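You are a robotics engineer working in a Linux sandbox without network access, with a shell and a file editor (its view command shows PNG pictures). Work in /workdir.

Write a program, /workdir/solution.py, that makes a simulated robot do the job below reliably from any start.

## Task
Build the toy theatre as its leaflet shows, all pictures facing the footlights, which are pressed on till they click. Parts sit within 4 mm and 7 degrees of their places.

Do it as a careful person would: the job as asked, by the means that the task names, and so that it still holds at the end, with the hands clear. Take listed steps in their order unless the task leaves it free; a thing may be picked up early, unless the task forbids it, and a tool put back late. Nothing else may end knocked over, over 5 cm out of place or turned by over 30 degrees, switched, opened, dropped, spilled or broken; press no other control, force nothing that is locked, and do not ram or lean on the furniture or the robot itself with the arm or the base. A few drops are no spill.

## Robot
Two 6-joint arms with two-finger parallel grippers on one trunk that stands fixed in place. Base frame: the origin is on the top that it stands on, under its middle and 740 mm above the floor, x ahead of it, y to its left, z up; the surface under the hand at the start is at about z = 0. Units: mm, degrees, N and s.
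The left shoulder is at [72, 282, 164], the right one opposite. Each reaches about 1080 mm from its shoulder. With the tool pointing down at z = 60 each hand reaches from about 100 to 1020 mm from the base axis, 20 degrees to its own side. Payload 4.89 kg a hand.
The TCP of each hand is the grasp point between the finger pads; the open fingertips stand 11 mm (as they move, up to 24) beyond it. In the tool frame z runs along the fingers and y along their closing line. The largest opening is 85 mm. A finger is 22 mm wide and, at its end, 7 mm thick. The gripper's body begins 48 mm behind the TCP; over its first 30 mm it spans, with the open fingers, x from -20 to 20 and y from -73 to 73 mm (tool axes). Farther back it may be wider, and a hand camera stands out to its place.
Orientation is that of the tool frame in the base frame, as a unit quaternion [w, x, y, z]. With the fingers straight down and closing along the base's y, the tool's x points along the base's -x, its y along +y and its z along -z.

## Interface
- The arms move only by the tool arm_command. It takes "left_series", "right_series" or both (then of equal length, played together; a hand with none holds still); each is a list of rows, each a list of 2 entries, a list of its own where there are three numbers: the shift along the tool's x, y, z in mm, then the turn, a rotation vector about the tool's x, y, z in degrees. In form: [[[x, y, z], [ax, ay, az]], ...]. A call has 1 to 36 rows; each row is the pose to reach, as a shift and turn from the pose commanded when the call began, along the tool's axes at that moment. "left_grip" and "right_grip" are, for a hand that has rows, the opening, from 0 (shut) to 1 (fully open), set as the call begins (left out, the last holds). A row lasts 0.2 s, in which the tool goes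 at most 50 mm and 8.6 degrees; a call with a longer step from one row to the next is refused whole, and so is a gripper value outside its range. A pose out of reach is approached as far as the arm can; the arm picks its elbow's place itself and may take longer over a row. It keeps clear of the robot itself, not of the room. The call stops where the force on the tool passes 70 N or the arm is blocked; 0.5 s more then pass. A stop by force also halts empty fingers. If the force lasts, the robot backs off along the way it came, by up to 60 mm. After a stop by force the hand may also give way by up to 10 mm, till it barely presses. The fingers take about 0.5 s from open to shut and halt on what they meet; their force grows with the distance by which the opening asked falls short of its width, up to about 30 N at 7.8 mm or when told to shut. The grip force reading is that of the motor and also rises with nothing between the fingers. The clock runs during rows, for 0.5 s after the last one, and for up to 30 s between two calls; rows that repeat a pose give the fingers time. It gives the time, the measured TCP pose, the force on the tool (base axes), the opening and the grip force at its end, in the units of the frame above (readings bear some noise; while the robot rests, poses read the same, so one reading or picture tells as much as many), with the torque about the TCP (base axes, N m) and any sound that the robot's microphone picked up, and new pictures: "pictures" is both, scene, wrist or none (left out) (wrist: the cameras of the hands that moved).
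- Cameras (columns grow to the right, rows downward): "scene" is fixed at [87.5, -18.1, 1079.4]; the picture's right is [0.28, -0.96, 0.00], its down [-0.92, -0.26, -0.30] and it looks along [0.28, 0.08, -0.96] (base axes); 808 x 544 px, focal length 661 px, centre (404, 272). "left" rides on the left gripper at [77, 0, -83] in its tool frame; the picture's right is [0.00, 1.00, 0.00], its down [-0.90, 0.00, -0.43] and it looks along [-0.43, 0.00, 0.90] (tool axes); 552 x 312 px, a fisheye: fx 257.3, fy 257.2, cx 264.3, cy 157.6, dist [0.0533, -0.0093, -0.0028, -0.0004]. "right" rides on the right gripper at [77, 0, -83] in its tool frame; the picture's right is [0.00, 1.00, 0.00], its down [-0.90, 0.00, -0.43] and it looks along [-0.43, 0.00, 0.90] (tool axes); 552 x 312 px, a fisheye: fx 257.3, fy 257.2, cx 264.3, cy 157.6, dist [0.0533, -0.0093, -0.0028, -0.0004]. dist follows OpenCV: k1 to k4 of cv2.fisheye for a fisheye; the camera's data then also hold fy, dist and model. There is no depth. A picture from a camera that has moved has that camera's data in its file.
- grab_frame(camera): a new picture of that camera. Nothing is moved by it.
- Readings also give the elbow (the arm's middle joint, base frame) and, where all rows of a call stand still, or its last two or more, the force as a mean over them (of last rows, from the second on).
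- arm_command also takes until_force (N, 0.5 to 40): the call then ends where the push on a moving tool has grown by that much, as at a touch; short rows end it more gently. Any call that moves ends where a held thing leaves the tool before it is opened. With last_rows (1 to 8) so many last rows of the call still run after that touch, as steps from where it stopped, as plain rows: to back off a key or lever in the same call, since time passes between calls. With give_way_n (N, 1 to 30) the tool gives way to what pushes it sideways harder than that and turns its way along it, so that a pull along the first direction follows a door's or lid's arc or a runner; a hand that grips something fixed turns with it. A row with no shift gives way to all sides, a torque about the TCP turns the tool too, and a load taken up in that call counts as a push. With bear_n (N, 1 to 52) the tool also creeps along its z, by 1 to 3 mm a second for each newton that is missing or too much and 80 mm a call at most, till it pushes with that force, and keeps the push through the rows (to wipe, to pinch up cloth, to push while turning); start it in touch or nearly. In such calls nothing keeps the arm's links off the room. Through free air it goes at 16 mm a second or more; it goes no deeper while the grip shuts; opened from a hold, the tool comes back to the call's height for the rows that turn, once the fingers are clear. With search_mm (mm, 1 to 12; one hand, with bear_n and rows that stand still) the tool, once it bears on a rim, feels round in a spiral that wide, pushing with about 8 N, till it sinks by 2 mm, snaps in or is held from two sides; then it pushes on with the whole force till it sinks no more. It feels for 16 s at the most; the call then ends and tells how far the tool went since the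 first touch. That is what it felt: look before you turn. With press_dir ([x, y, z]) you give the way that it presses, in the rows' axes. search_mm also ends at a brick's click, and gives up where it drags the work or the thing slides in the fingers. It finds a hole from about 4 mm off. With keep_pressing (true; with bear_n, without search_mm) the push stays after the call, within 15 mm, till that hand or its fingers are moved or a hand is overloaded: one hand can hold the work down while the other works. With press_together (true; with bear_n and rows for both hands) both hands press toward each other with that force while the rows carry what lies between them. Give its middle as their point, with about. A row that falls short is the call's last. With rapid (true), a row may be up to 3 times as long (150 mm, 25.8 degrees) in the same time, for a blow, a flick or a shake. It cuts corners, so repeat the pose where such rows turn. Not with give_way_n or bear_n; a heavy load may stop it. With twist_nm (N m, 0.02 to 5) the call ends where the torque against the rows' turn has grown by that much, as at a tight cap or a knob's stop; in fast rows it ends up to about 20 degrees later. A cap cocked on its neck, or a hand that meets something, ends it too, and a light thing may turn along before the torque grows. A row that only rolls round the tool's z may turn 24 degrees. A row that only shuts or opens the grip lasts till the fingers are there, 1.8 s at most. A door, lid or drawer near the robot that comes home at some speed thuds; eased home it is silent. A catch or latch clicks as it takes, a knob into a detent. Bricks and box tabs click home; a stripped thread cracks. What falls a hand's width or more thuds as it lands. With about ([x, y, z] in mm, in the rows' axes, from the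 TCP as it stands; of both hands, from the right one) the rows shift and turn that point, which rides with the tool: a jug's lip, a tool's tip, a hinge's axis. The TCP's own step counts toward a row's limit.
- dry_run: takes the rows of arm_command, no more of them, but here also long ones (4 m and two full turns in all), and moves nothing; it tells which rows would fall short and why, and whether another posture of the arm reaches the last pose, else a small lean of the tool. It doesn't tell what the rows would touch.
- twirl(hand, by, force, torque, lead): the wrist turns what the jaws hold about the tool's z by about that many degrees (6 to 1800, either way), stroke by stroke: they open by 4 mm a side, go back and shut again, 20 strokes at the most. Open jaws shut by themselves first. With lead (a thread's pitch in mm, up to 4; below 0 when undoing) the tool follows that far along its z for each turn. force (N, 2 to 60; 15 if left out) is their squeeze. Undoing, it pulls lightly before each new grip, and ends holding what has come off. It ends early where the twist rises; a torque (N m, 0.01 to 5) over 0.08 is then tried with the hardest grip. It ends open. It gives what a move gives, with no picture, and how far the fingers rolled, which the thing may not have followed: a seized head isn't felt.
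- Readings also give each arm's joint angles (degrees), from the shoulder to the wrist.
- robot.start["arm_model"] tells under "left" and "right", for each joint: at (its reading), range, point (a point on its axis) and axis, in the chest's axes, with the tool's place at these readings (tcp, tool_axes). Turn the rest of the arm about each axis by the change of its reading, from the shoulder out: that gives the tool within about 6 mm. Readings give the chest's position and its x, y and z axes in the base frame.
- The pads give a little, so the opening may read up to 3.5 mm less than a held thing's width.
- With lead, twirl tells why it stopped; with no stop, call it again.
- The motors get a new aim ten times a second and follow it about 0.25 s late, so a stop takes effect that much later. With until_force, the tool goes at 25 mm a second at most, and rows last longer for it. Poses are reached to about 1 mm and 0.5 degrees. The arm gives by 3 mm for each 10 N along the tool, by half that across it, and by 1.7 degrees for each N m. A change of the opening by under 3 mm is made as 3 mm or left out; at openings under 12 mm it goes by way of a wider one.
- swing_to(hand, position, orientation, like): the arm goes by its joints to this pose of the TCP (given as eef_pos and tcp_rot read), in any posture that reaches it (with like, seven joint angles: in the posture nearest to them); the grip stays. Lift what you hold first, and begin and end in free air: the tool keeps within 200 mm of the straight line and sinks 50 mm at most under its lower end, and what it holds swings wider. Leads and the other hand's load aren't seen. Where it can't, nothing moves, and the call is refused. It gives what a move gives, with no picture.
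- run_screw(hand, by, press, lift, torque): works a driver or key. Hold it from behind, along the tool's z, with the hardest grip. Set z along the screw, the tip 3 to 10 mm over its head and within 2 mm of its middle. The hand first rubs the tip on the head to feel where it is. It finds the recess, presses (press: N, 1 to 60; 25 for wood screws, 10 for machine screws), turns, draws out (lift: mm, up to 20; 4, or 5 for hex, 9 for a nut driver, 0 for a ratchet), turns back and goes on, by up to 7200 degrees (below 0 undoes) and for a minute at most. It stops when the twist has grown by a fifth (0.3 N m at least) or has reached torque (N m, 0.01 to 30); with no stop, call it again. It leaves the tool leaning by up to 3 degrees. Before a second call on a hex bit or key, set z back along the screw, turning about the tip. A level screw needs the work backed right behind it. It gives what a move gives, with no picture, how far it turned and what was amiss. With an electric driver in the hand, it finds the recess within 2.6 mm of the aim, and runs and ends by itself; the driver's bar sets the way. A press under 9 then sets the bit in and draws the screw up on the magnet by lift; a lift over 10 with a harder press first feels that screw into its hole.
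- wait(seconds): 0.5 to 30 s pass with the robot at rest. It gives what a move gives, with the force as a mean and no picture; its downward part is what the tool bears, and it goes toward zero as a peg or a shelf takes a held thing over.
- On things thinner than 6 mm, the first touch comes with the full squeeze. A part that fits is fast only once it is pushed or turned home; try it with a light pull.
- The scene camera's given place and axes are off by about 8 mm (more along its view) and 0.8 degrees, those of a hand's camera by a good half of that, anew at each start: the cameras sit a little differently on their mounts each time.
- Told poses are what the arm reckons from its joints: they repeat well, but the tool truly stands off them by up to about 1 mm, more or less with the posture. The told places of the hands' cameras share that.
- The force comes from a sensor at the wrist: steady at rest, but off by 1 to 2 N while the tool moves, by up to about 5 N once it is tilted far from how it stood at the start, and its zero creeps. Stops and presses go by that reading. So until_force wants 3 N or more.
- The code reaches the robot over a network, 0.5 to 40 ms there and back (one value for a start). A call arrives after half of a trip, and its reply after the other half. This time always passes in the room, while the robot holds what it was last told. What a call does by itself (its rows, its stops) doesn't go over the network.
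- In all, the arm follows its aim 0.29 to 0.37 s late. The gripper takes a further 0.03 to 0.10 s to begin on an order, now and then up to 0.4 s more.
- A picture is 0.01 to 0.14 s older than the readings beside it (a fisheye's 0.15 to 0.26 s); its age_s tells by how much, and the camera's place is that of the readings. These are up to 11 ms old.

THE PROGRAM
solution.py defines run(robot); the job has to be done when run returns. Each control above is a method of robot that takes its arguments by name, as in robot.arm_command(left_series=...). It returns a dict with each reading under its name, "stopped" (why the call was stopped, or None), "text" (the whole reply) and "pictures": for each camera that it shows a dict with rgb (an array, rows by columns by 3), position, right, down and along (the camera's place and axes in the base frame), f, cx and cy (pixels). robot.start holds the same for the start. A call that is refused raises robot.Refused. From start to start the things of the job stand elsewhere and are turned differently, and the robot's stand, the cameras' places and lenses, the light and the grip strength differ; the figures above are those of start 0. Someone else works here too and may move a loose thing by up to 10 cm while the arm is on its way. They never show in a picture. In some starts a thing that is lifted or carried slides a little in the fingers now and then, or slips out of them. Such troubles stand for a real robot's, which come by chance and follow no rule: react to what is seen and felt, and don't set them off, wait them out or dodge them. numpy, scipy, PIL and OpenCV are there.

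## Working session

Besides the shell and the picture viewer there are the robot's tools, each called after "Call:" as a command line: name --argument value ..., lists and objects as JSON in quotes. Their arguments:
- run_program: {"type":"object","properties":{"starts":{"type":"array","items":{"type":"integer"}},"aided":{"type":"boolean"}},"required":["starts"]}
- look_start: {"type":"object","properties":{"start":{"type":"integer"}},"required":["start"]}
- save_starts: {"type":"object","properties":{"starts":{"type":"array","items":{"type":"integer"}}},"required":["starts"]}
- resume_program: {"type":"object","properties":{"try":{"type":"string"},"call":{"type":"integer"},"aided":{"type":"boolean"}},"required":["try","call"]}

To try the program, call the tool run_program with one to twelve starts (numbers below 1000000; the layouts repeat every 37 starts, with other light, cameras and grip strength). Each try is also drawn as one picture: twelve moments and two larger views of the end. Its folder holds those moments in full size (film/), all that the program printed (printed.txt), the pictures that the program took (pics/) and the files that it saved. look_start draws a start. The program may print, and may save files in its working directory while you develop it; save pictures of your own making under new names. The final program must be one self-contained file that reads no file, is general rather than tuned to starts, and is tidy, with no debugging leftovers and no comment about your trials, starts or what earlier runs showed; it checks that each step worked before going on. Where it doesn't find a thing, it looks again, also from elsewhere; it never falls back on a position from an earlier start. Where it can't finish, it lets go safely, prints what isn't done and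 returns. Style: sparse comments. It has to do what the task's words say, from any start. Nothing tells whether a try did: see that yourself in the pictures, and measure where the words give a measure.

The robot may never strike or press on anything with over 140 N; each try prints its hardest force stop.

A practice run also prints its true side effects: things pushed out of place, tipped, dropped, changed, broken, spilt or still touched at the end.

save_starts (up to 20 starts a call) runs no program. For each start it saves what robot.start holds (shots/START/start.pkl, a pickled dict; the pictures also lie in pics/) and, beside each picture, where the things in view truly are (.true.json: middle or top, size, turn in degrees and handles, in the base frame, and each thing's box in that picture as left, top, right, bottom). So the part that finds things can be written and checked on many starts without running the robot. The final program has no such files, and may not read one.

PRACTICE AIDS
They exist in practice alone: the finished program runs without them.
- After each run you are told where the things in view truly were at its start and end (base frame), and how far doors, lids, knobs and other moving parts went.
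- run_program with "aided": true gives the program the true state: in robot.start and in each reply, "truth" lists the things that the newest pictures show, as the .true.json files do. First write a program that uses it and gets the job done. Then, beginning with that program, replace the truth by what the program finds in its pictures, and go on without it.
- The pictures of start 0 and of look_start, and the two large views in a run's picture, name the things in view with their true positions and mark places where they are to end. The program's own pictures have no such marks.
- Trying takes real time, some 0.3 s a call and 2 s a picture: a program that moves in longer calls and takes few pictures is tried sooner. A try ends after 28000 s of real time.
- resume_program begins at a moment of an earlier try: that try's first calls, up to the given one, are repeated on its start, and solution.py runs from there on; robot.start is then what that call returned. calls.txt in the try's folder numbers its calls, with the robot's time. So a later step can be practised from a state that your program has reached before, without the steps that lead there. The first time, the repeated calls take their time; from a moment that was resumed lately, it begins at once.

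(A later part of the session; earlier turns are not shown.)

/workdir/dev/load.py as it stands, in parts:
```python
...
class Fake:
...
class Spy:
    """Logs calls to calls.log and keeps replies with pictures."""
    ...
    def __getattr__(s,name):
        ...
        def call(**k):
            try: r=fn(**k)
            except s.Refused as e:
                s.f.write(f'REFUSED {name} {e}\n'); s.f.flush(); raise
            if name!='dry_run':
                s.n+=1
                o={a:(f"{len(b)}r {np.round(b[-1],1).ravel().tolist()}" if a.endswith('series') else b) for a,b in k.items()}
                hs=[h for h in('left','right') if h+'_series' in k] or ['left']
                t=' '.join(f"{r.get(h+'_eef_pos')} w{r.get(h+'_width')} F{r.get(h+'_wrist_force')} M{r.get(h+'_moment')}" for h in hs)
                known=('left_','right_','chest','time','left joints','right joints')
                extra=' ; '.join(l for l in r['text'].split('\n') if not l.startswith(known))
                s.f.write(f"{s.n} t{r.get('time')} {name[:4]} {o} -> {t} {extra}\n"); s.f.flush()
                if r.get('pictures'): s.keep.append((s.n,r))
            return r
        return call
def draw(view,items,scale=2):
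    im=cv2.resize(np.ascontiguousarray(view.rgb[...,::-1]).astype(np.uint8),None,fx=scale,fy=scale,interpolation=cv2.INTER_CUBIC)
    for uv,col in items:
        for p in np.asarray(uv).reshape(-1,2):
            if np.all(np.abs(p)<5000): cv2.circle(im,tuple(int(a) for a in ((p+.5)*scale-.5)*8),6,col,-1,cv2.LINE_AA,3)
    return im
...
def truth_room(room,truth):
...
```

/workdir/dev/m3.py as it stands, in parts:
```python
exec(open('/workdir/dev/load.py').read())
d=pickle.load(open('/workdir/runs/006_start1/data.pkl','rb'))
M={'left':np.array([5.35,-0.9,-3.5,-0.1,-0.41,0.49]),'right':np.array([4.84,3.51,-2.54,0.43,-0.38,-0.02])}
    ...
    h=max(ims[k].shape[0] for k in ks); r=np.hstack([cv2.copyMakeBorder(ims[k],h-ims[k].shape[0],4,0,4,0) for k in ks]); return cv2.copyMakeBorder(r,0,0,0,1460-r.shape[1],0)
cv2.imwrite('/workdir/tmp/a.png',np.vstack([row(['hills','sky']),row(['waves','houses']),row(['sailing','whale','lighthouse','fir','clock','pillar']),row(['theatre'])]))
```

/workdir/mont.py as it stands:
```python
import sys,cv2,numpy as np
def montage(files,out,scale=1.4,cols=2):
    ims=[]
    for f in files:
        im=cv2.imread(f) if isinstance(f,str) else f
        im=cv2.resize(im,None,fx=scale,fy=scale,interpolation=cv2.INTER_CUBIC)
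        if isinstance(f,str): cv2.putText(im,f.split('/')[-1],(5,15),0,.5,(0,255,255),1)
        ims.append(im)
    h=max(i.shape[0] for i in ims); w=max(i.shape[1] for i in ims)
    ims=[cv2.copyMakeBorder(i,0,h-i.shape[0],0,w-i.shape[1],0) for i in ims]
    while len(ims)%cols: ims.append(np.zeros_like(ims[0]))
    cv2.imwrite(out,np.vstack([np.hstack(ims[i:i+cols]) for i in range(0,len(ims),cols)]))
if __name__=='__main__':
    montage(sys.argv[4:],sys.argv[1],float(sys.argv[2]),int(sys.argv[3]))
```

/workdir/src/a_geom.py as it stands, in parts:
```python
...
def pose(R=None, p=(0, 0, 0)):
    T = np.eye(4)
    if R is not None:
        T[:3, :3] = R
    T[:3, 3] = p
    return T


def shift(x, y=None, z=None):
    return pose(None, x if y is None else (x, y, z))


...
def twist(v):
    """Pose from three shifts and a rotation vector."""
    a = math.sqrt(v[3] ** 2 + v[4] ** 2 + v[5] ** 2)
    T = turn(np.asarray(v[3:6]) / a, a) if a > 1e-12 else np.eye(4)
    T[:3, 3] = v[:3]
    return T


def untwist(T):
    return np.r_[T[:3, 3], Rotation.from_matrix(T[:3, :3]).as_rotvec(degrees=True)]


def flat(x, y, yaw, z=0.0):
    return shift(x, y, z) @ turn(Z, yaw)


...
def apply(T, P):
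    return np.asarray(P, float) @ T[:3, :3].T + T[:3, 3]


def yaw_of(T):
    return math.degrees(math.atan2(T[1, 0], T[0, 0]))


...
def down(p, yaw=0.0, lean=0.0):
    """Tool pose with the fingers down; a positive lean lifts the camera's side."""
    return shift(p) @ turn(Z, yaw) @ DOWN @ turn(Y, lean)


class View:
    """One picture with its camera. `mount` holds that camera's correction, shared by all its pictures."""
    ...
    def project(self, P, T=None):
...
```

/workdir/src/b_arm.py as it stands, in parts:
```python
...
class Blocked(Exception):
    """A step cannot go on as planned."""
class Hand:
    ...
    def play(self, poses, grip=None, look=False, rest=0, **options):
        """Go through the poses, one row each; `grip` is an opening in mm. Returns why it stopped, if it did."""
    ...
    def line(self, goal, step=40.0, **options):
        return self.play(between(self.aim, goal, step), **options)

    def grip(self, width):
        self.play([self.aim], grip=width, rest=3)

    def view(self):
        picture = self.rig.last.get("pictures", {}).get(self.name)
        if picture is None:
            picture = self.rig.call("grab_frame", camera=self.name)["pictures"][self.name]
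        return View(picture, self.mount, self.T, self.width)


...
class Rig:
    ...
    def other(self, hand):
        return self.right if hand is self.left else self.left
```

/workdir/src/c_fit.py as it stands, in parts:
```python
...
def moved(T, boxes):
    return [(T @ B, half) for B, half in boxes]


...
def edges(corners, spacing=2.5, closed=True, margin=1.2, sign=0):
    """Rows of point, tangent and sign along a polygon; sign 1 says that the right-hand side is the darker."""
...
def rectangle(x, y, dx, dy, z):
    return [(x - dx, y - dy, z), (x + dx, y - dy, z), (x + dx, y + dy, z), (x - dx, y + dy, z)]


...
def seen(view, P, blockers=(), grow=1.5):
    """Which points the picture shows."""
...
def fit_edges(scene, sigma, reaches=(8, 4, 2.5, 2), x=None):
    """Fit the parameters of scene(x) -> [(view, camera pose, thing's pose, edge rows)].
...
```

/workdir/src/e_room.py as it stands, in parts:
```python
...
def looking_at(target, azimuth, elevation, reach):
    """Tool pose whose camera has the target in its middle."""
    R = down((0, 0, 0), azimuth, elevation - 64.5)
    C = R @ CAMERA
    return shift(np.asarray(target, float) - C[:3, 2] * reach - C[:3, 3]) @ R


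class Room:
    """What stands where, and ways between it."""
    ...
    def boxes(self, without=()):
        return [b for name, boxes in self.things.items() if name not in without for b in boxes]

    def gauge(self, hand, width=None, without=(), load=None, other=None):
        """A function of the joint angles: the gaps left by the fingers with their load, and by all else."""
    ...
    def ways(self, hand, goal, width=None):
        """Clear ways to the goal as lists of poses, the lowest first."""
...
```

```bash
cd /workdir && ls runs && cat runs/008_start0/out.txt | cut -c1-200 && cut -c1-260 runs/008_start0/calls.log | head -50; grep -c . runs/008_start0/calls.txt; grep REFUSED runs/008_start*/calls.log | head
```

```text
002_start1
004_start1
005_start1
006_start1
006_start16
006_start21
007_start1
008_start0
008_start18
no way stage [333. 140.  99.]
no way None [ 420. -380.  320.]
no way stage [329. 134. 137.]
no way stage [336. 131.  90.]
no way stage [333. 133. 109.]
no way stage [333. 128.  99.]
{'name': 'finial', 'centre': [263.0, 430.0, 25.0], 'size': [17.0, 17.0, 31.0], 'yaw': -16.0, 'tilt': 0, 'foot_top_z': [9.0, 40.0]}
    90 55 160
    180 55 160
no way small0 [263. 485. 128.]
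{'name': 'finial', 'centre': [159.0, 480.0, 16.0], 'size': [17.0, 17.0, 31.0], 'yaw': -86.0, 'tilt': 0, 'foot_top_z': [0.0, 31.0]}
    180 45 220
{'name': 'footlight', 'centre': [314.0, 254.0, 9.0], 'size': [16.0, 16.0, 17.0], 'yaw': 158.0, 'tilt': 180, 'foot_top_z': [0.0, 17.0]}
no way small2 [259. 254. 112.]
no way small2 [314. 309. 112.]
no way small2 [353. 293. 112.]
no way None [420. 380. 320.]
no way header [225.   1. 125.]
1 t1.2 arm_ {'left_series': '3r [53.0, 0.0, -85.4, 0.0, 0.0, 0.0]'} -> [479.7, 324.6, 330.2] w85.2 F[-0.4, -0.1, -0.3] M[0.03, -0.07, -0.01] 
2 t2.5 arm_ {'right_series': '3r [72.2, 0.3, -40.8, 0.1, -0.0, 0.1]'} -> [479.8, -102.9, 330.5] w85.2 F[0.4, 0.1, 0.3] M[0.01, 0.05, -0.01] 
3 t5.0 arm_ {'right_series': '9r [60.0, -227.0, 20.0, 0.0, 20.0, 0.0]', 'pictures': 'wrist'} -> [419.2, -329.6, 310.5] w85.2 F[0.4, 1.2, -0.9] M[-0.18, 0.06, 0.04] 
4 t6.4 arm_ {'left_series': '4r [80.0, -25.4, 10.0, 0.0, 0.0, 0.0]', 'pictures': 'wrist'} -> [399.4, 300.0, 319.8] w85.2 F[-0.3, 0.1, 0.0] M[0.0, -0.04, 0.0] 
5 t8.7 arm_ {'left_series': '8r [39.8, 220.0, 20.0, -0.0, 30.0, 0.0]', 'pictures': 'wrist'} -> [360.2, 520.0, 299.8] w85.2 F[0.1, -0.6, -1.6] M[0.08, 0.13, -0.02] 
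6 t10.6 arm_ {'left_series': '6r [-80.2, -90.0, -81.0, -0.0, -10.0, -0.0]', 'pictures': 'wrist'} -> [470.3, 429.7, 330.6] w85.2 F[-0.1, -0.5, -0.9] M[0.06, 0.04, -0.01] 
7 t13.5 arm_ {'left_series': '11r [-0.2, -320.0, 0.1, 0.0, -0.0, -0.0]', 'pictures': 'wrist'} -> [470.2, 110.1, 329.4] w85.2 F[0.1, 0.1, -0.9] M[0.0, 0.06, 0.01] 
8 t15.4 arm_ {'left_series': '6r [121.3, -0.0, 76.0, 0.0, 10.0, 0.0]', 'pictures': 'wrist'} -> [330.1, 110.0, 300.0] w85.2 F[0.3, -0.5, -2.0] M[0.08, 0.19, 0.0] 
9 t17.7 arm_ {'left_series': '8r [-39.6, 220.0, -11.4, -0.0, 10.0, -0.0]', 'pictures': 'wrist'} -> [369.6, 329.6, 289.5] w85.2 F[0.6, -0.8, -2.0] M[0.09, 0.25, -0.04] 
10 t19.6 arm_ {'left_series': '6r [-19.1, 50.0, -55.2, -0.0, -40.0, 0.0]'} -> [419.8, 379.8, 320.5] w85.2 F[-0.6, 0.3, -0.7] M[-0.06, -0.1, -0.01] 
11 t21.4 arm_ {'right_series': '6r [-40.2, 110.0, -35.9, -0.0, -20.0, -0.0]', 'pictures': 'wrist'} -> [470.1, -219.8, 329.8] w85.2 F[-0.1, -0.4, -0.2] M[0.04, -0.02, -0.01] 
12 t23.3 arm_ {'right_series': '6r [150.0, 49.9, 30.0, -0.0, 25.0, -0.0]', 'pictures': 'wrist'} -> [320.0, -170.1, 300.2] w85.2 F[0.1, 1.1, -0.8] M[-0.18, 0.0, 0.03] 
13 t26.4 arm_ {'right_series': '12r [-77.7, 304.0, 144.0, -0.0, -19.5, 0.0]', 'pictures': 'wrist'} -> [329.5, 134.0, 136.8] w85.2 F[0.3, 0.1, 0.4] M[-0.02, 0.02, -0.01] 
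14 t30.0 arm_ {'right_series': '14r [-10.9, 3.2, 45.4, 3.9, -4.7, -90.0]', 'pictures': 'wrist'} -> [336.0, 137.2, 90.7] w85.2 F[0.2, -0.1, 0.2] M[0.02, 0.03, 0.01] 
15 t33.1 arm_ {'right_series': '12r [1.8, 3.5, -18.1, 3.0, 5.2, -70.0]', 'pictures': 'wrist'} -> [332.6, 135.7, 108.8] w85.2 F[-0.3, 0.0, 0.1] M[0.02, -0.03, -0.01] 
16 t38.4 arm_ {'left_series': '1r [-0.0, 0.0, 0.1, -0.0, -0.1, -0.0]'} -> [419.8, 379.7, 320.5] w85.2 F[-0.5, 0.7, -0.4] M[-0.11, -0.06, -0.01] 
17 t41.9 arm_ {'left_series': '14r [156.8, 47.9, 233.3, -7.4, -7.5, -89.8]', 'pictures': 'wrist'} -> [263.1, 427.6, 86.3] w85.2 F[-0.2, 0.7, -0.3] M[-0.1, -0.04, 0.02] 
18 t45.4 arm_ {'left_series': '14r [-2.2, -2.1, 0.3, -14.8, 0.0, -88.8]', 'pictures': 'wrist'} -> [266.1, 429.9, 86.5] w85.2 F[-0.8, -0.1, -0.9] M[0.01, -0.08, 0.01] 
19 t47.6 arm_ {'left_series': '4r [-55.6, -50.0, -23.3, -0.0, -10.0, -0.0]', 'pictures': 'wrist'} -> [214.3, 479.8, 118.6] w85.2 F[-0.1, -0.4, -1.2] M[0.05, 0.04, 0.0] 
20 t53.1 arm_ {'right_series': '12r [-43.7, 195.3, -20.1, -0.6, -8.6, 73.1]', 'pictures': 'wrist'} -> [222.9, -33.0, 124.3] w85.2 F[0.7, -0.1, 0.5] M[0.01, 0.1, 0.0] 
21 t57.4 arm_ {'right_series': '14r [-16.7, 16.7, 1.3, 7.1, -0.0, 89.7]', 'pictures': 'wrist'} -> [206.8, -14.9, 124.5] w85.2 F[0.4, -0.1, 0.5] M[0.05, 0.06, 0.01] 
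61
```

View /workdir/start0/pics/000_scene.png

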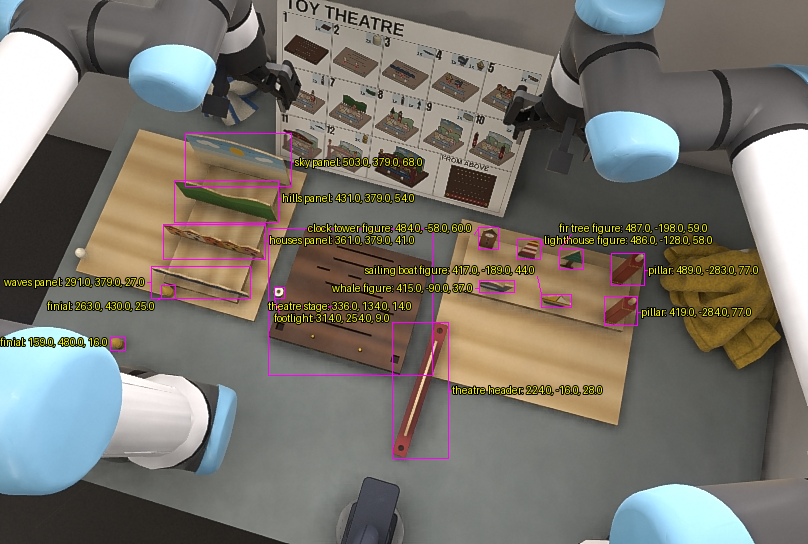

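```bash
cd /workdir && cut -c1-220 runs/008_start0/calls.txt | sed -n 22,61p; cat > dev/p1.py <<'E'
exec(open('/workdir/dev/load.py').read())
D=pickle.load(open('runs/008_start0/data.pkl','rb'))
rig=Rig(Fake(0)); room=Room(rig); truth_room(room,D['truth'])
def setq(h,q):
    T=h.fk(q); x,y,z,w=Rotation.from_matrix(T[:3,:3]).as_quat()
    rig.last[h.name+'_joint angles']=np.insert(q,2,0); rig.last[h.name+'_eef_pos']=T[:3,3]; rig.last[h.name+'_tcp_rot']=[w,x,y,z]; h.aim=T
d=[d for d in D['data'] if d['tag']=='stage'][-1]
setq(rig.left,d['ql']); setq(rig.right,d['qr'])
R=rig.right
print(d['qr'], R.ik(R.aim), R.limits)
g=room.gauge(R); print(g(R.q), g(R.ik(down((420,-380,320)))))
print(len(list(itertools.islice(room.ways(R,down((420,-380,320))),3))))
E
python3 dev/p1.py
```

```text
22 23.3 s arm_command
23 23.4 s dry_run
24 26.4 s arm_command
25 26.6 s dry_run
26 30.0 s arm_command
27 30.1 s dry_run
28 33.1 s arm_command
29 33.3 s dry_run
30 33.5 s dry_run
31 33.7 s dry_run
32 37.5 s dry_run
33 38.4 s arm_command
34 38.5 s dry_run
35 41.9 s arm_command
36 42.0 s dry_run
37 45.4 s arm_command
38 45.8 s dry_run
39 46.0 s dry_run
40 46.1 s dry_run
41 46.2 s dry_run
42 47.6 s arm_command
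43 47.9 s dry_run
44 48.0 s dry_run
45 48.2 s dry_run
46 48.4 s dry_run
47 48.6 s dry_run
48 48.8 s dry_run
49 49.1 s dry_run
50 49.4 s dry_run
51 49.6 s dry_run
52 49.8 s dry_run
53 49.9 s dry_run
54 50.0 s dry_run
55 50.1 s dry_run
56 53.1 s arm_command
57 53.3 s dry_run
58 53.5 s dry_run
59 53.9 s dry_run
60 54.0 s dry_run
61 57.4 s arm_command
[  53.4   23.5   98.2  123.2   95.2 -106.9] [  53.4   23.5   98.2  123.2   95.2 -106.9] [[-167.  167.]
 [ -92.  109.]
 [   5.  161.]
 [ -63.  270.]
 [-167.  167.]
 [-172.  172.]]
(np.float64(77.22831509813813), 98.21775799639667) (np.float64(76.5), np.float64(-28.23242186254737))
0
```

```bash
cd /workdir && ls runs/008_start0 runs/008_start0/film | head -40; ls runs/008_start0/pics | head; python3 - <<'E'
exec(open('/workdir/dev/load.py').read())
import json
ims=[]
for s in (0,3,9,18):
    rig=Rig(Fake(s)); v=View(rig.last['pictures']['scene'],np.zeros(6))
    # grid on table
    im=np.ascontiguousarray(v.rgb[...,::-1]).astype(np.uint8)
    for y in range(-800,801,100):
        for x in range(-100,901,100):
            u=v.project(np.array([x,y,0.]))
            if abs(u).max()<2000:
                cv2.circle(im,(int(u[0]),int(u[1])),2,(0,0,255),-1)
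                if y%200==0 and x%200==0: cv2.putText(im,f'{x//100},{y//100}',(int(u[0])+3,int(u[1])),0,.35,(0,255,255))
    ims.append(im)
cv2.imwrite('tmp/a.png',np.vstack([np.hstack(ims[:2]),np.hstack(ims[2:])]))
E
```

```text
runs/008_start0:
calls.log
calls.txt
data.pkl
film
film.png
out.txt
pics
printed.txt
solution.py

runs/008_start0/film:
00_0s.png
01_5s.png
02_11s.png
03_11s.png
04_18s.png
05_23s.png
06_30s.png
07_38s.png
08_45s.png
09_45s.png
10_53s.png
11_57s.png
000_left.json
000_left.png
000_right.json
000_right.png
000_scene.json
000_scene.png
004_right.json
004_right.png
007_left.json
007_left.png
```

View /workdir/tmp/a.png

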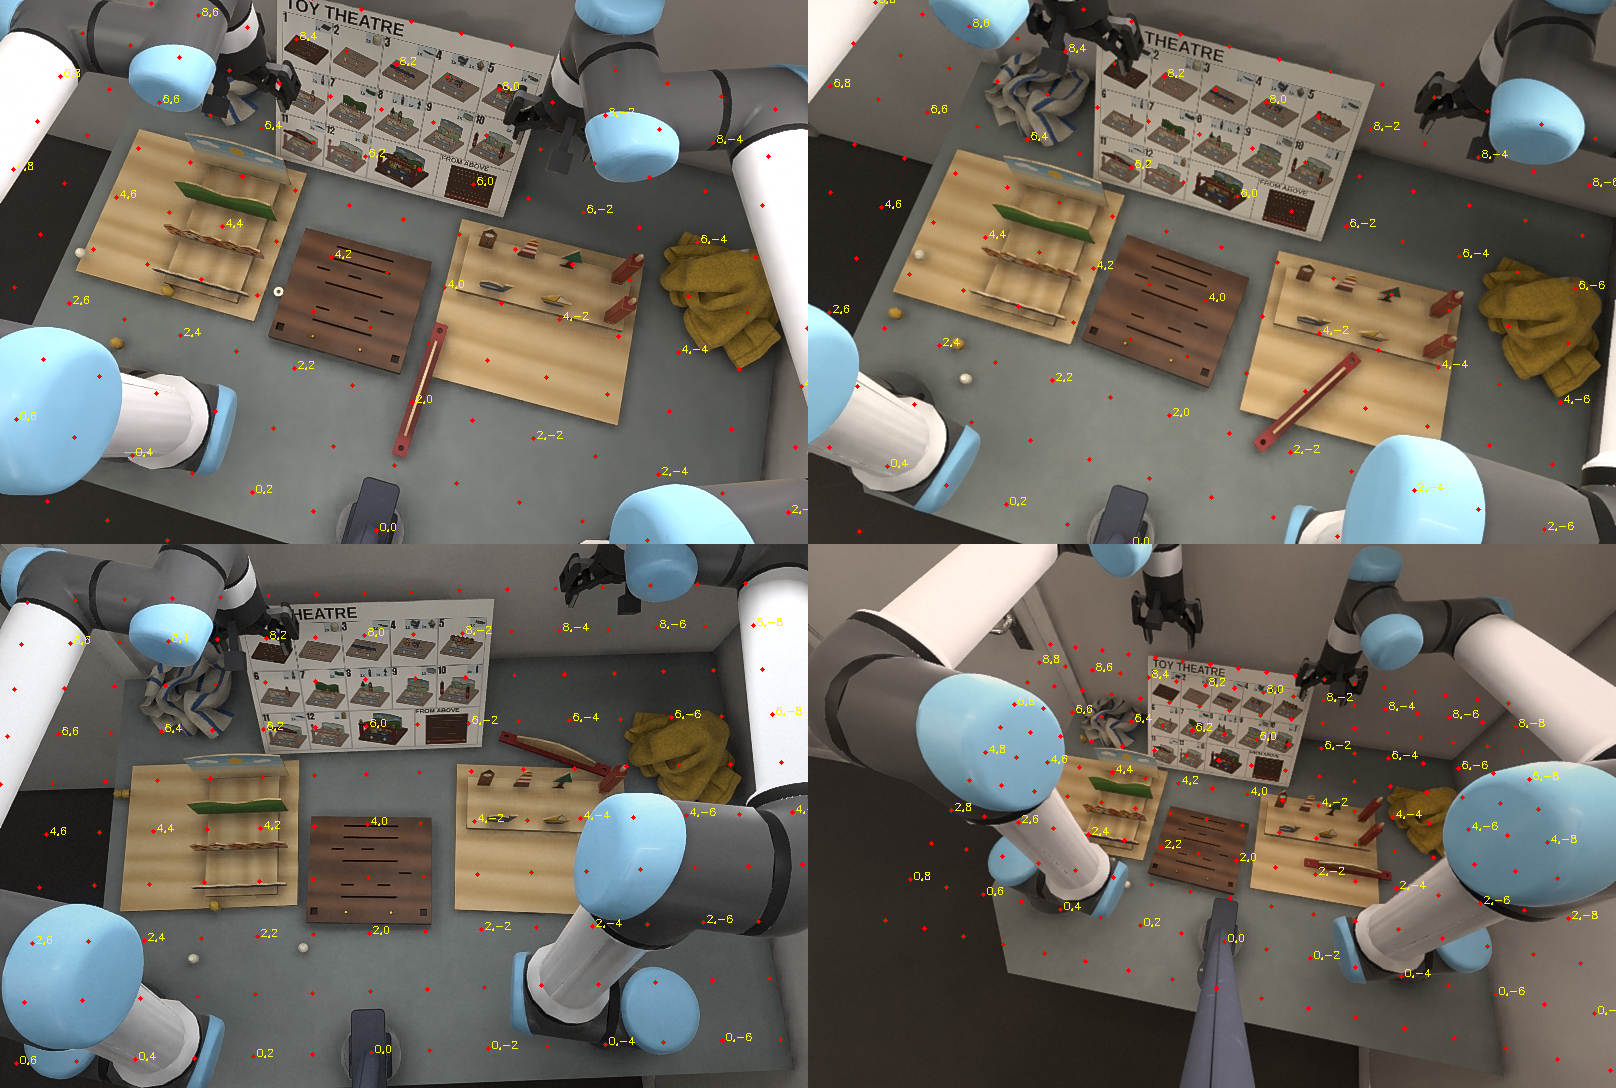

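```bash
cd /workdir
cat dev/m2.py; python3 - <<'E'
exec(open('/workdir/dev/load.py').read())
D=pickle.load(open('runs/006_start1/data.pkl','rb'))
print([d['tag'] for d in D])
ims=[]
mount={'left':np.array([5.35,-0.9,-3.5,-0.1,-0.41,0.49]),'right':np.array([4.84,3.51,-2.54,0.43,-0.38,-0.02])}
rig=Rig(Fake(1)); room=Room(rig)
import json
truth=json.load(open('shots/1/pics/000_scene.true.json')); truth=truth if isinstance(truth,list) else truth[list(truth)[0]]
A,B=truth_room(room,truth)
for d in D:
    if d['tag'] in('over waves','over hills','over whale','over clock','over clock tower'):
        v=View(d['pic'],mount[d['hand']],d['T'],d['w'])
        n='panels' if d['hand']=='left' else 'figures'; T=A if n=='panels' else B
        rows=np.vstack([edges(rectangle(0,0,140,160,9),6),edges(rectangle(*BLOCKS[n],23),6)])
        ims.append(draw(v,[(v.project(apply(T,rows[:,:3])),(0,0,255))],1.5))
cv2.imwrite('tmp/a.png',np.vstack([np.hstack(ims[:2]),np.hstack(ims[2:4])]))
E
```

```text
exec(open('/workdir/dev/load.py').read())
import time
d=pickle.load(open('/workdir/runs/005_start1/data.pkl','rb'))
rects=[(-52,0,1.8,50.3),(14,0,1.8,50.3),(58,0,1.8,50.3),(80,0,1.8,50.3),(-30,38,1.8,11.3),(-30,-27,1.8,11.3),(-8,-65,1.8,11.3),(36,5,1.8,11.3),(36,60,1.8,11.3),(-78,98,6.3,6.3),(-78,-98,6.3,6.3),(0,0,98,112)]
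def model(rs,z):
    return [edges(rectangle(*r,z),sign=0 if r[2]>50 else -1,spacing=3) for r in rs]
for hand,idx in (('left',range(6)),('right',range(6,12))):
    mount=np.zeros(6); views=[View(d[i]['pic'],mount,d[i]['T'],d[i]['w']) for i in idx]
    S0=flat(314,40,3)
    M=model(rects,18); E=np.vstack(M); ids=np.concatenate([[k]*len(m) for k,m in enumerate(M)])
    vis=[seen(v,apply(S0,E[:,:3])) for v in views]
    def scene(x):
        S=S0@flat(*x[6:9],x[9])
        return [(v,v.told@twist(x[:6]),S,E[k]) for v,k in zip(views,vis)]
    t=time.time()
    x,sh=fit_edges(scene,[5,5,5,.7,.7,.7,5,5,2,3],(14,10,7,4,2.5,2,2))
    print(hand,x.round(2),sh,time.time()-t)
    mount[:]=x[:6]; S=S0@flat(*x[6:9],x[9])
    off=[[] for _ in rects]
    for v,k in zip(views,vis):
        y,sh=fit_edges(lambda y:[(v,v.T@twist(y),S,E[k])],[1,1,1,.2,.2,.2],(2.5,2))
        C=v.T@twist(y); c0=v.on_level(v.project(S[:3,3]+18*Z,C),S[2,3]+18)-S[:3,3]
        print('  ',y.round(2),round(sh,2),c0.round(2))
        uv,n,st=trace(v,C,S,E[k],2.5)
        v.told=C@inv(twist(mount)); Q=apply(inv(S),v.on_level(uv,S[2,3]+18))
        for q,e,i,s in zip(Q,E[k],ids[k],st):
            if s>.1: off[i].append((int(round(math.degrees(math.atan2(e[4],e[3]))/90))%4,q[0],q[1]))
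    for r,o in zip(rects,off):
        o=np.array(o); m=lambda side,c: np.median(o[o[:,0]==side,c]) if (o[:,0]==side).any() else np.nan
        y0,x1,y1,x0=m(0,2),m(1,1),m(2,2),m(3,1)
        print(r,np.round([(x0+x1)/2,(y0+y1)/2,x1-x0,y1-y0],2))
['over waves panel', 'held waves panel', 'front waves panel', 'over sailing boat figure', 'held sailing boat figure', 'front sailing boat figure', 'over whale figure', 'held whale figure', 'front whale figure', 'over lighthouse figure', 'held lighthouse figure', 'front lighthouse figure', 'over houses panel', 'held houses panel', 'front houses panel', 'over fir tree figure', 'held fir tree figure', 'front fir tree figure', 'over clock tower figure', 'held clock tower figure', 'front clock tower figure', 'over hills panel', 'held hills panel', 'front hills panel', 'over sky panel', 'held sky panel', 'front sky panel', 'over pillar', 'held pillar', 'front pillar', 'side pillar', 'over pillar', 'held pillar', 'front pillar', 'side pillar', 'over theatre header', 'held theatre header', 'front theatre header', 'side theatre header']Traceback (most recent call last):
  File "<stdin>", line 9, in <module>
  File "<string>", line 50, in truth_room
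TypeError: 'float' object is not iterable
```

View /workdir/tmp/a.png

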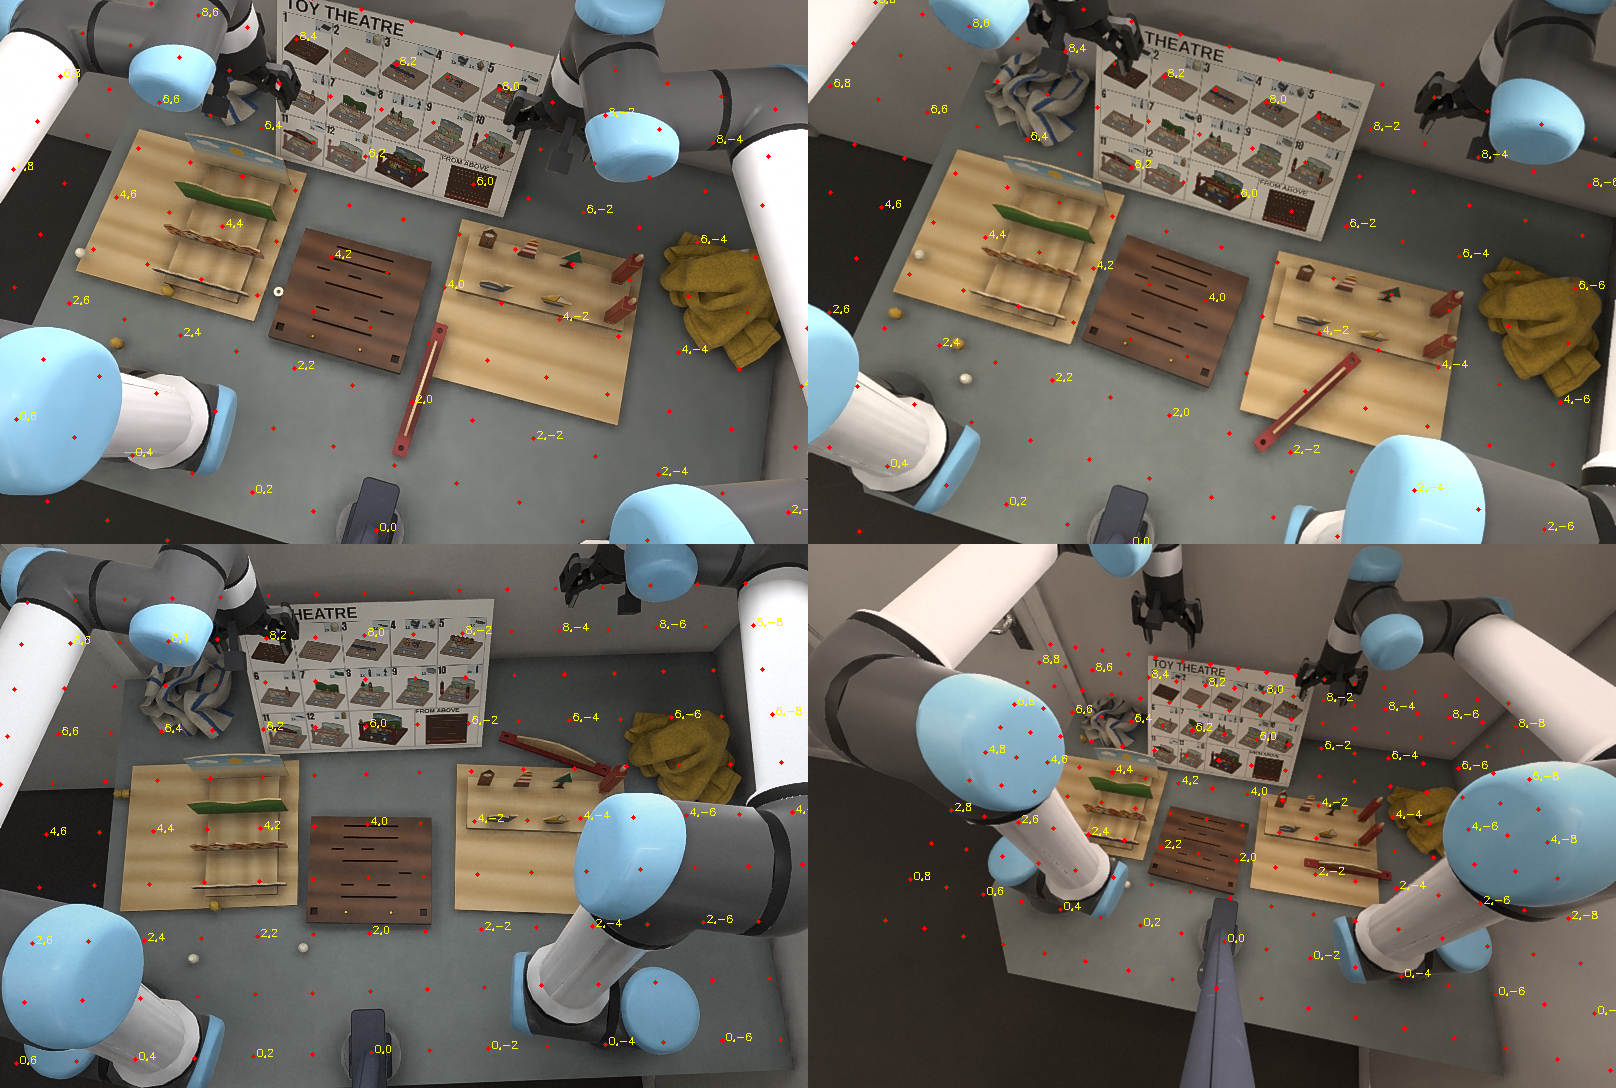

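```bash
cd /workdir && head -c 600 shots/1/pics/000_scene.true.json; cat >> dev/load.py <<'E'
import json
def shot_truth(n):
    out={}
    for cam in ('scene','left','right'):
        t=json.load(open(f'/workdir/shots/{n}/pics/000_{cam}.true.json'))
        t=t if isinstance(t,list) else [v for v in t.values() if isinstance(v,list)][0]
        for x in t: out[(x['name'],tuple(x['centre']))]=x
    return list(out.values())
def setq(h,q):
    T=h.fk(q); x,y,z,w=Rotation.from_matrix(T[:3,:3]).as_quat(); L=h.rig.last
    L[h.name+'_joint angles']=np.insert(q,2,0); L[h.name+'_eef_pos']=T[:3,3]; L[h.name+'_tcp_rot']=[w,x,y,z]; h.aim=T
def sheet(ims,cols=2,out='/workdir/tmp/a.png'):
    h=max(i.shape[0] for i in ims); w=max(i.shape[1] for i in ims); rows=-(-len(ims)//cols)
    S=np.zeros((h*rows,w*cols,3),np.uint8)
    for k,i in enumerate(ims): S[k//cols*h:k//cols*h+i.shape[0],k%cols*w:k%cols*w+i.shape[1]]=i
    cv2.imwrite(out,S)
E
rm tmp/a.png; python3 - <<'E'
exec(open('/workdir/dev/load.py').read())
D=pickle.load(open('runs/006_start1/data.pkl','rb'))
ims=[]
mount={'left':np.array([5.35,-0.9,-3.5,-0.1,-0.41,0.49]),'right':np.array([4.84,3.51,-2.54,0.43,-0.38,-0.02])}
rig=Rig(Fake(1)); room=Room(rig)
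A,B=truth_room(room,shot_truth(1))
for d in D:
    if d['tag'] in('over waves panel','over hills panel','over whale figure','over clock tower figure'):
        v=View(d['pic'],mount[d['hand']],d['T'],d['w'])
        n='panels' if d['hand']=='left' else 'figures'; T=A if n=='panels' else B
        rows=np.vstack([edges(rectangle(0,0,140,160,9),8),edges(rectangle(*BLOCKS[n],23),8)])
        ims.append(draw(v,[(v.project(apply(T,rows[:,:3])),(0,0,255))],1.5))
sheet(ims)
E
```

```text
{"time_s": 0.0, "things": [{"name": "theatre stage", "centre": [314.0, 40.0, 14.0], "size": [224.0, 196.0, 28.0], "yaw": -87.0, "tilt": 0, "foot_top_z": [0.0, 28.0], "box": [291, 286, 436, 414]}, {"name": "waves panel", "centre": [291.0, 279.0, 27.0], "size": [168.0, 3.0, 36.0], "yaw": -90.0, "tilt": 0, "foot_top_z": [9.0, 46.0], "box": [182, 318, 277, 342]}, {"name": "sailing boat figure", "centre": [390.0, -295.0, 44.0], "size": [50.0, 3.0, 70.0], "yaw": -87.0, "tilt": 0, "foot_top_z": [9.0, 79.0], "box": [551, 333, 580, 345]}, {"name": "whale figure", "centre": [385.0, -195.0, 37.0], "size"
```

View /workdir/tmp/a.png

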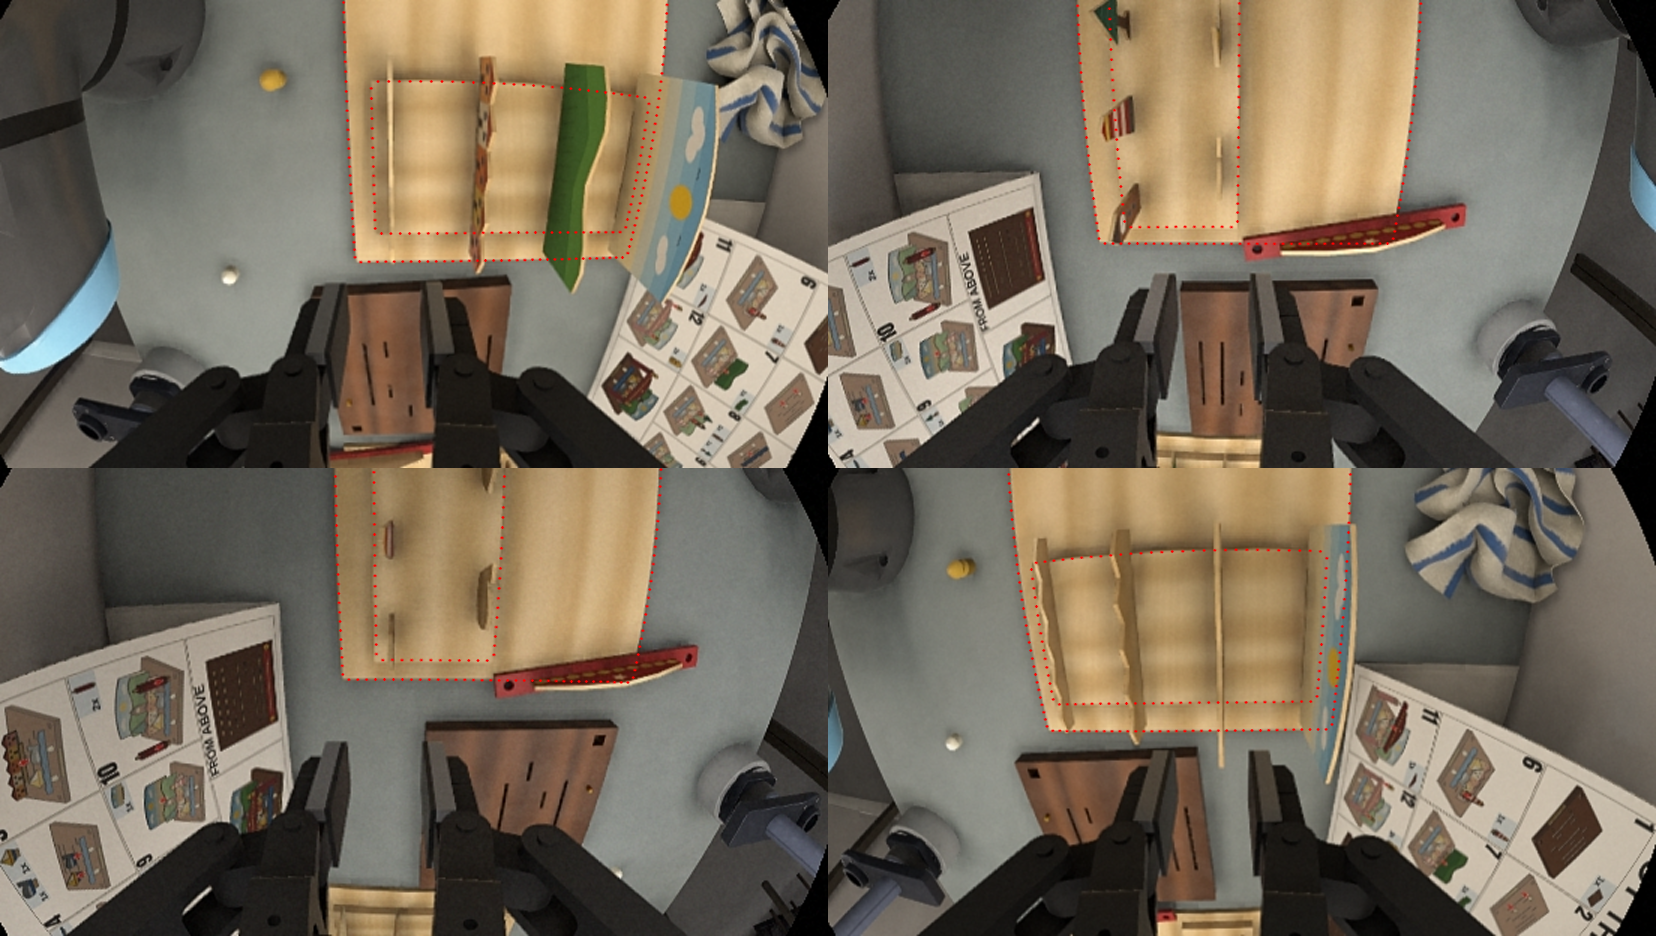

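```bash
cd /workdir && cat > src/f_see.py <<'E'


# ---------------------------------------------------------------- measuring

BOARD_ROWS = edges(rectangle(0, 0, 140, 160, BOARD), 4.0, sign=1)


def refine(views, T, rows, blockers=(), sigma=(3, 3, 2), reaches=(7, 4, 2.5, 2), move=flat):
    """Fit a thing's pose; `rows` are its edges, or a function of view and pose that gives them."""
    def shown(view):
        own = rows(view, T) if callable(rows) else rows
        return own[seen(view, apply(T, own[:, :3]), blockers)] if len(own) else own

    visible = [(view, view.T, shown(view)) for view in views]
    if sum(len(own) for _, _, own in visible) < 12:
        return T, 0.0
    x, share = fit_edges(lambda x: [(view, C, T @ move(*x), own) for view, C, own in visible], sigma, reaches)
    return T @ move(*x), share


def calibrate(views, stage, blockers):
    """Fit a hand camera's mount together with the stage's pose."""
    mount = views[0].mount
    visible = [STAGE_ROWS[seen(view, apply(stage, STAGE_ROWS[:, :3]), blockers)] for view in views]
    x, share = fit_edges(lambda x: [(view, view.told @ twist(x[:6]), stage @ flat(*x[6:]), rows) for view, rows in zip(views, visible)],
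                         [5, 5, 5, 0.7, 0.7, 0.7, 5, 5, 2], (14, 10, 7, 4, 2.5, 2, 2), np.r_[mount, 0, 0, 0])
    return x[:6], stage @ flat(*x[6:]), share
E
python3 - <<'E'
import re
p='/workdir/dev/load.py'; s=open(p).read()
s=s.replace("""            return r
        return call""","""            elif 'fall short' in r['text']: s.f.write('DRY '+r['text'][:300].replace('\\n',' ')+'\\n'); s.f.flush()
            return r
        return call""")
open(p,'w').write(s)
E
cat > solution.py <<'E'
exec(open('/workdir/dev/load.py').read())
import time
def run(robot):
    robot=Spy(robot)
    rig=Rig(robot); L,R=rig.left,rig.right; out=open('out.txt','w'); room=Room(rig)
    def P(*a):
        print(*a,file=out,flush=True); robot.f.write('# '+' '.join(map(str,a))+'\n')
    def go(h,G,**k):
        if not room.go(h,G,**k): raise Blocked(f'no way {G[:3,3]}')
    rack=dict(zip(('panels','figures'),truth_room(room,robot.start['truth'])))
    st=[t for t in robot.start['truth'] if t['name']=='theatre stage'][0]; S=flat(*st['centre'][:2],st['yaw']+90)
    park={L:down((420,380,300)),R:down((400,-280,300))}
    for h,sg in((R,-1),(L,1)):
        views=[]
        go(rig.other(h),park[rig.other(h)])
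        for az,el,d in ((60*sg,60,180),(0,70,220),(-90*sg,64,170),(-160*sg,70,190)):
            if room.go(h,looking_at(apply(S,(0,0,20)),az,el,d),look=True): views.append(h.view())
        h.mount[:],S,sh=calibrate(views,S,room.boxes(['stage']))
        P(h.name,len(views),h.mount.round(2),S[:2,3].round(2),round(yaw_of(S),2),sh)
    cur=L
    for name in ('waves','whale','boat','houses','lighthouse','hills','clock tower','fir tree','sky'):
        part=FLATS[name]; h=L if part.rack=='panels' else R; sg=1 if h is L else -1
        if h is not cur: go(cur,park[cur]); cur=h
        G=down((0,part.grasp[0],part.grasp[1]+24),-90*sg)
        T=rack[part.rack]@shift(*part.stored,BOARD)
        go(h,shift(0,0,part.height-part.grasp[1]+25)@T@G,grip=16,look=True)
        rack[part.rack],sh=refine([h.view()],rack[part.rack],BOARD_ROWS,room.boxes([part.rack]))
        T=rack[part.rack]@shift(*part.stored,BOARD)
        P(name,'rack',rack[part.rack][:2,3].round(2),round(yaw_of(rack[part.rack]),2),round(sh,2))
        h.line(T@G,step=20,rest=1); h.grip(0); held=inv(h.T)@T; held[1,3]=0
        held=inv(G); held[0,3]=(inv(h.T)@T)[0,3]; held[2,3]=(inv(h.T)@T)[2,3]
        del room.things[name]; h.line(shift(0,0,32)@h.aim,step=10); h.load=moved(held,part.boxes)
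        place=lambda z,dx=0,dy=0: S@shift(part.slot[0]+dx,part.slot[1]+dy,DECK+z)@inv(held)
        go(h,place(18),look=True)
        S,sh=refine([h.view()],S,STAGE_ROWS,room.boxes(['stage'])+moved(h.T,h.load),reaches=(4,2.5,2))
        P('  stage',S[:2,3].round(2),round(yaw_of(S),2),round(sh,2))
        err=lambda: untwist(inv(S@shift(*part.slot,DECK))@h.T@held).round(2)
        h.line(place(16,2.5)); h.unloaded=h.force
        h.line(place(-3,2.5),step=3,until_force=3); P('  touch',err(),h.force-h.unloaded)
        z=err()[2]; 
        h.line(place(z+2.5,2.5)); h.line(place(z+2.5),rest=1); P('  over',err())
        s=h.line(place(z-6),step=2,until_force=3); P('  try',err(),h.force-h.unloaded,bool(s))
        if s:
            h.play([h.aim]*2,bear_n=8,search_mm=3); P('  search',err(),h.force-h.unloaded)
        s=h.line(shift(0,0,-16)@h.aim,step=3,until_force=6); P('  seat',err(),err()[2]-z,h.force-h.unloaded)
        if err()[2]-z>-11: P('FAILED'); break
        h.grip(12); h.load=[]; h.line(shift(0,0,part.height-part.grasp[1]+20)@h.aim,step=20)
        room.things[name]=moved(S@shift(*part.slot,DECK-TAB),part.boxes)
E
```

```text
(no output)
```

Call:
run_program --starts '[1]' --aided true

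```text
start 1: the program ran to its end; ended at 308 s after 174 calls; force stops 0; side effects: none; picture: runs/009_start1/film.png
truly, at the start (base frame, mm): theatre stage middle [314.0, 40.0, 14.0], turned -87.0 degrees; waves panel middle [291.0, 279.0, 27.0], turned -90.0 degrees; sailing boat figure middle [390.0, -295.0, 44.0], turned -87.0 degrees; whale figure middle [385.0, -195.0, 37.0], turned -87.0 degrees; lighthouse figure middle [457.0, -231.0, 58.0], turned -87.0 degrees; houses panel middle [361.0, 279.0, 41.0], turned -90.0 degrees; fir tree figure middle [460.0, -301.0, 59.0], turned -87.0 degrees; clock tower figure middle [453.0, -161.0, 60.0], turned -87.0 degrees; hills panel middle [431.0, 279.0, 54.0], turned -90.0 degrees; sky panel middle [503.0, 279.0, 68.0], turned -90.0 degrees; pillar middle [395.0, -389.0, 77.0], turned -87.0 degrees; finial middle [196.0, 348.0, 16.0], turned -18.0 degrees; pillar middle [465.0, -386.0, 77.0], turned -87.0 degrees; finial middle [262.0, 462.0, 25.0], turned -48.0 degrees; theatre header middle [252.0, -135.0, 30.0], turned 13.0 degrees; footlight middle [441.0, 510.0, 8.0], turned 154.0 degrees
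truly, at the end (base frame, mm): theatre stage middle [318.0, 42.0, 14.0], turned -87.0 degrees; waves panel middle [266.0, 39.0, 25.0], turned -87.0 degrees; sailing boat figure middle [285.0, 80.0, 42.0], turned -87.0 degrees; whale figure middle [290.0, 13.0, 35.0], turned -87.0 degrees; lighthouse figure middle [312.0, -23.0, 56.0], turned -87.0 degrees; houses panel middle [332.0, 42.0, 39.0], turned -87.0 degrees; fir tree figure middle [351.0, 104.0, 57.0], turned -87.0 degrees; clock tower figure middle [351.0, 49.0, 58.0], turned -87.0 degrees; hills panel middle [378.0, 45.0, 52.0], turned -87.0 degrees; sky panel middle [398.0, 46.0, 66.0], turned -87.0 degrees; pillar middle [399.0, -389.0, 77.0], turned -87.0 degrees; finial middle [196.0, 348.0, 16.0], turned -18.0 degrees; pillar middle [469.0, -385.0, 77.0], turned -87.0 degrees; finial middle [263.0, 462.0, 25.0], turned -48.0 degrees; theatre header middle [255.0, -136.0, 30.0], turned 13.0 degrees; footlight middle [124.0, 162.0, 9.0], turned -53.0 degrees
```

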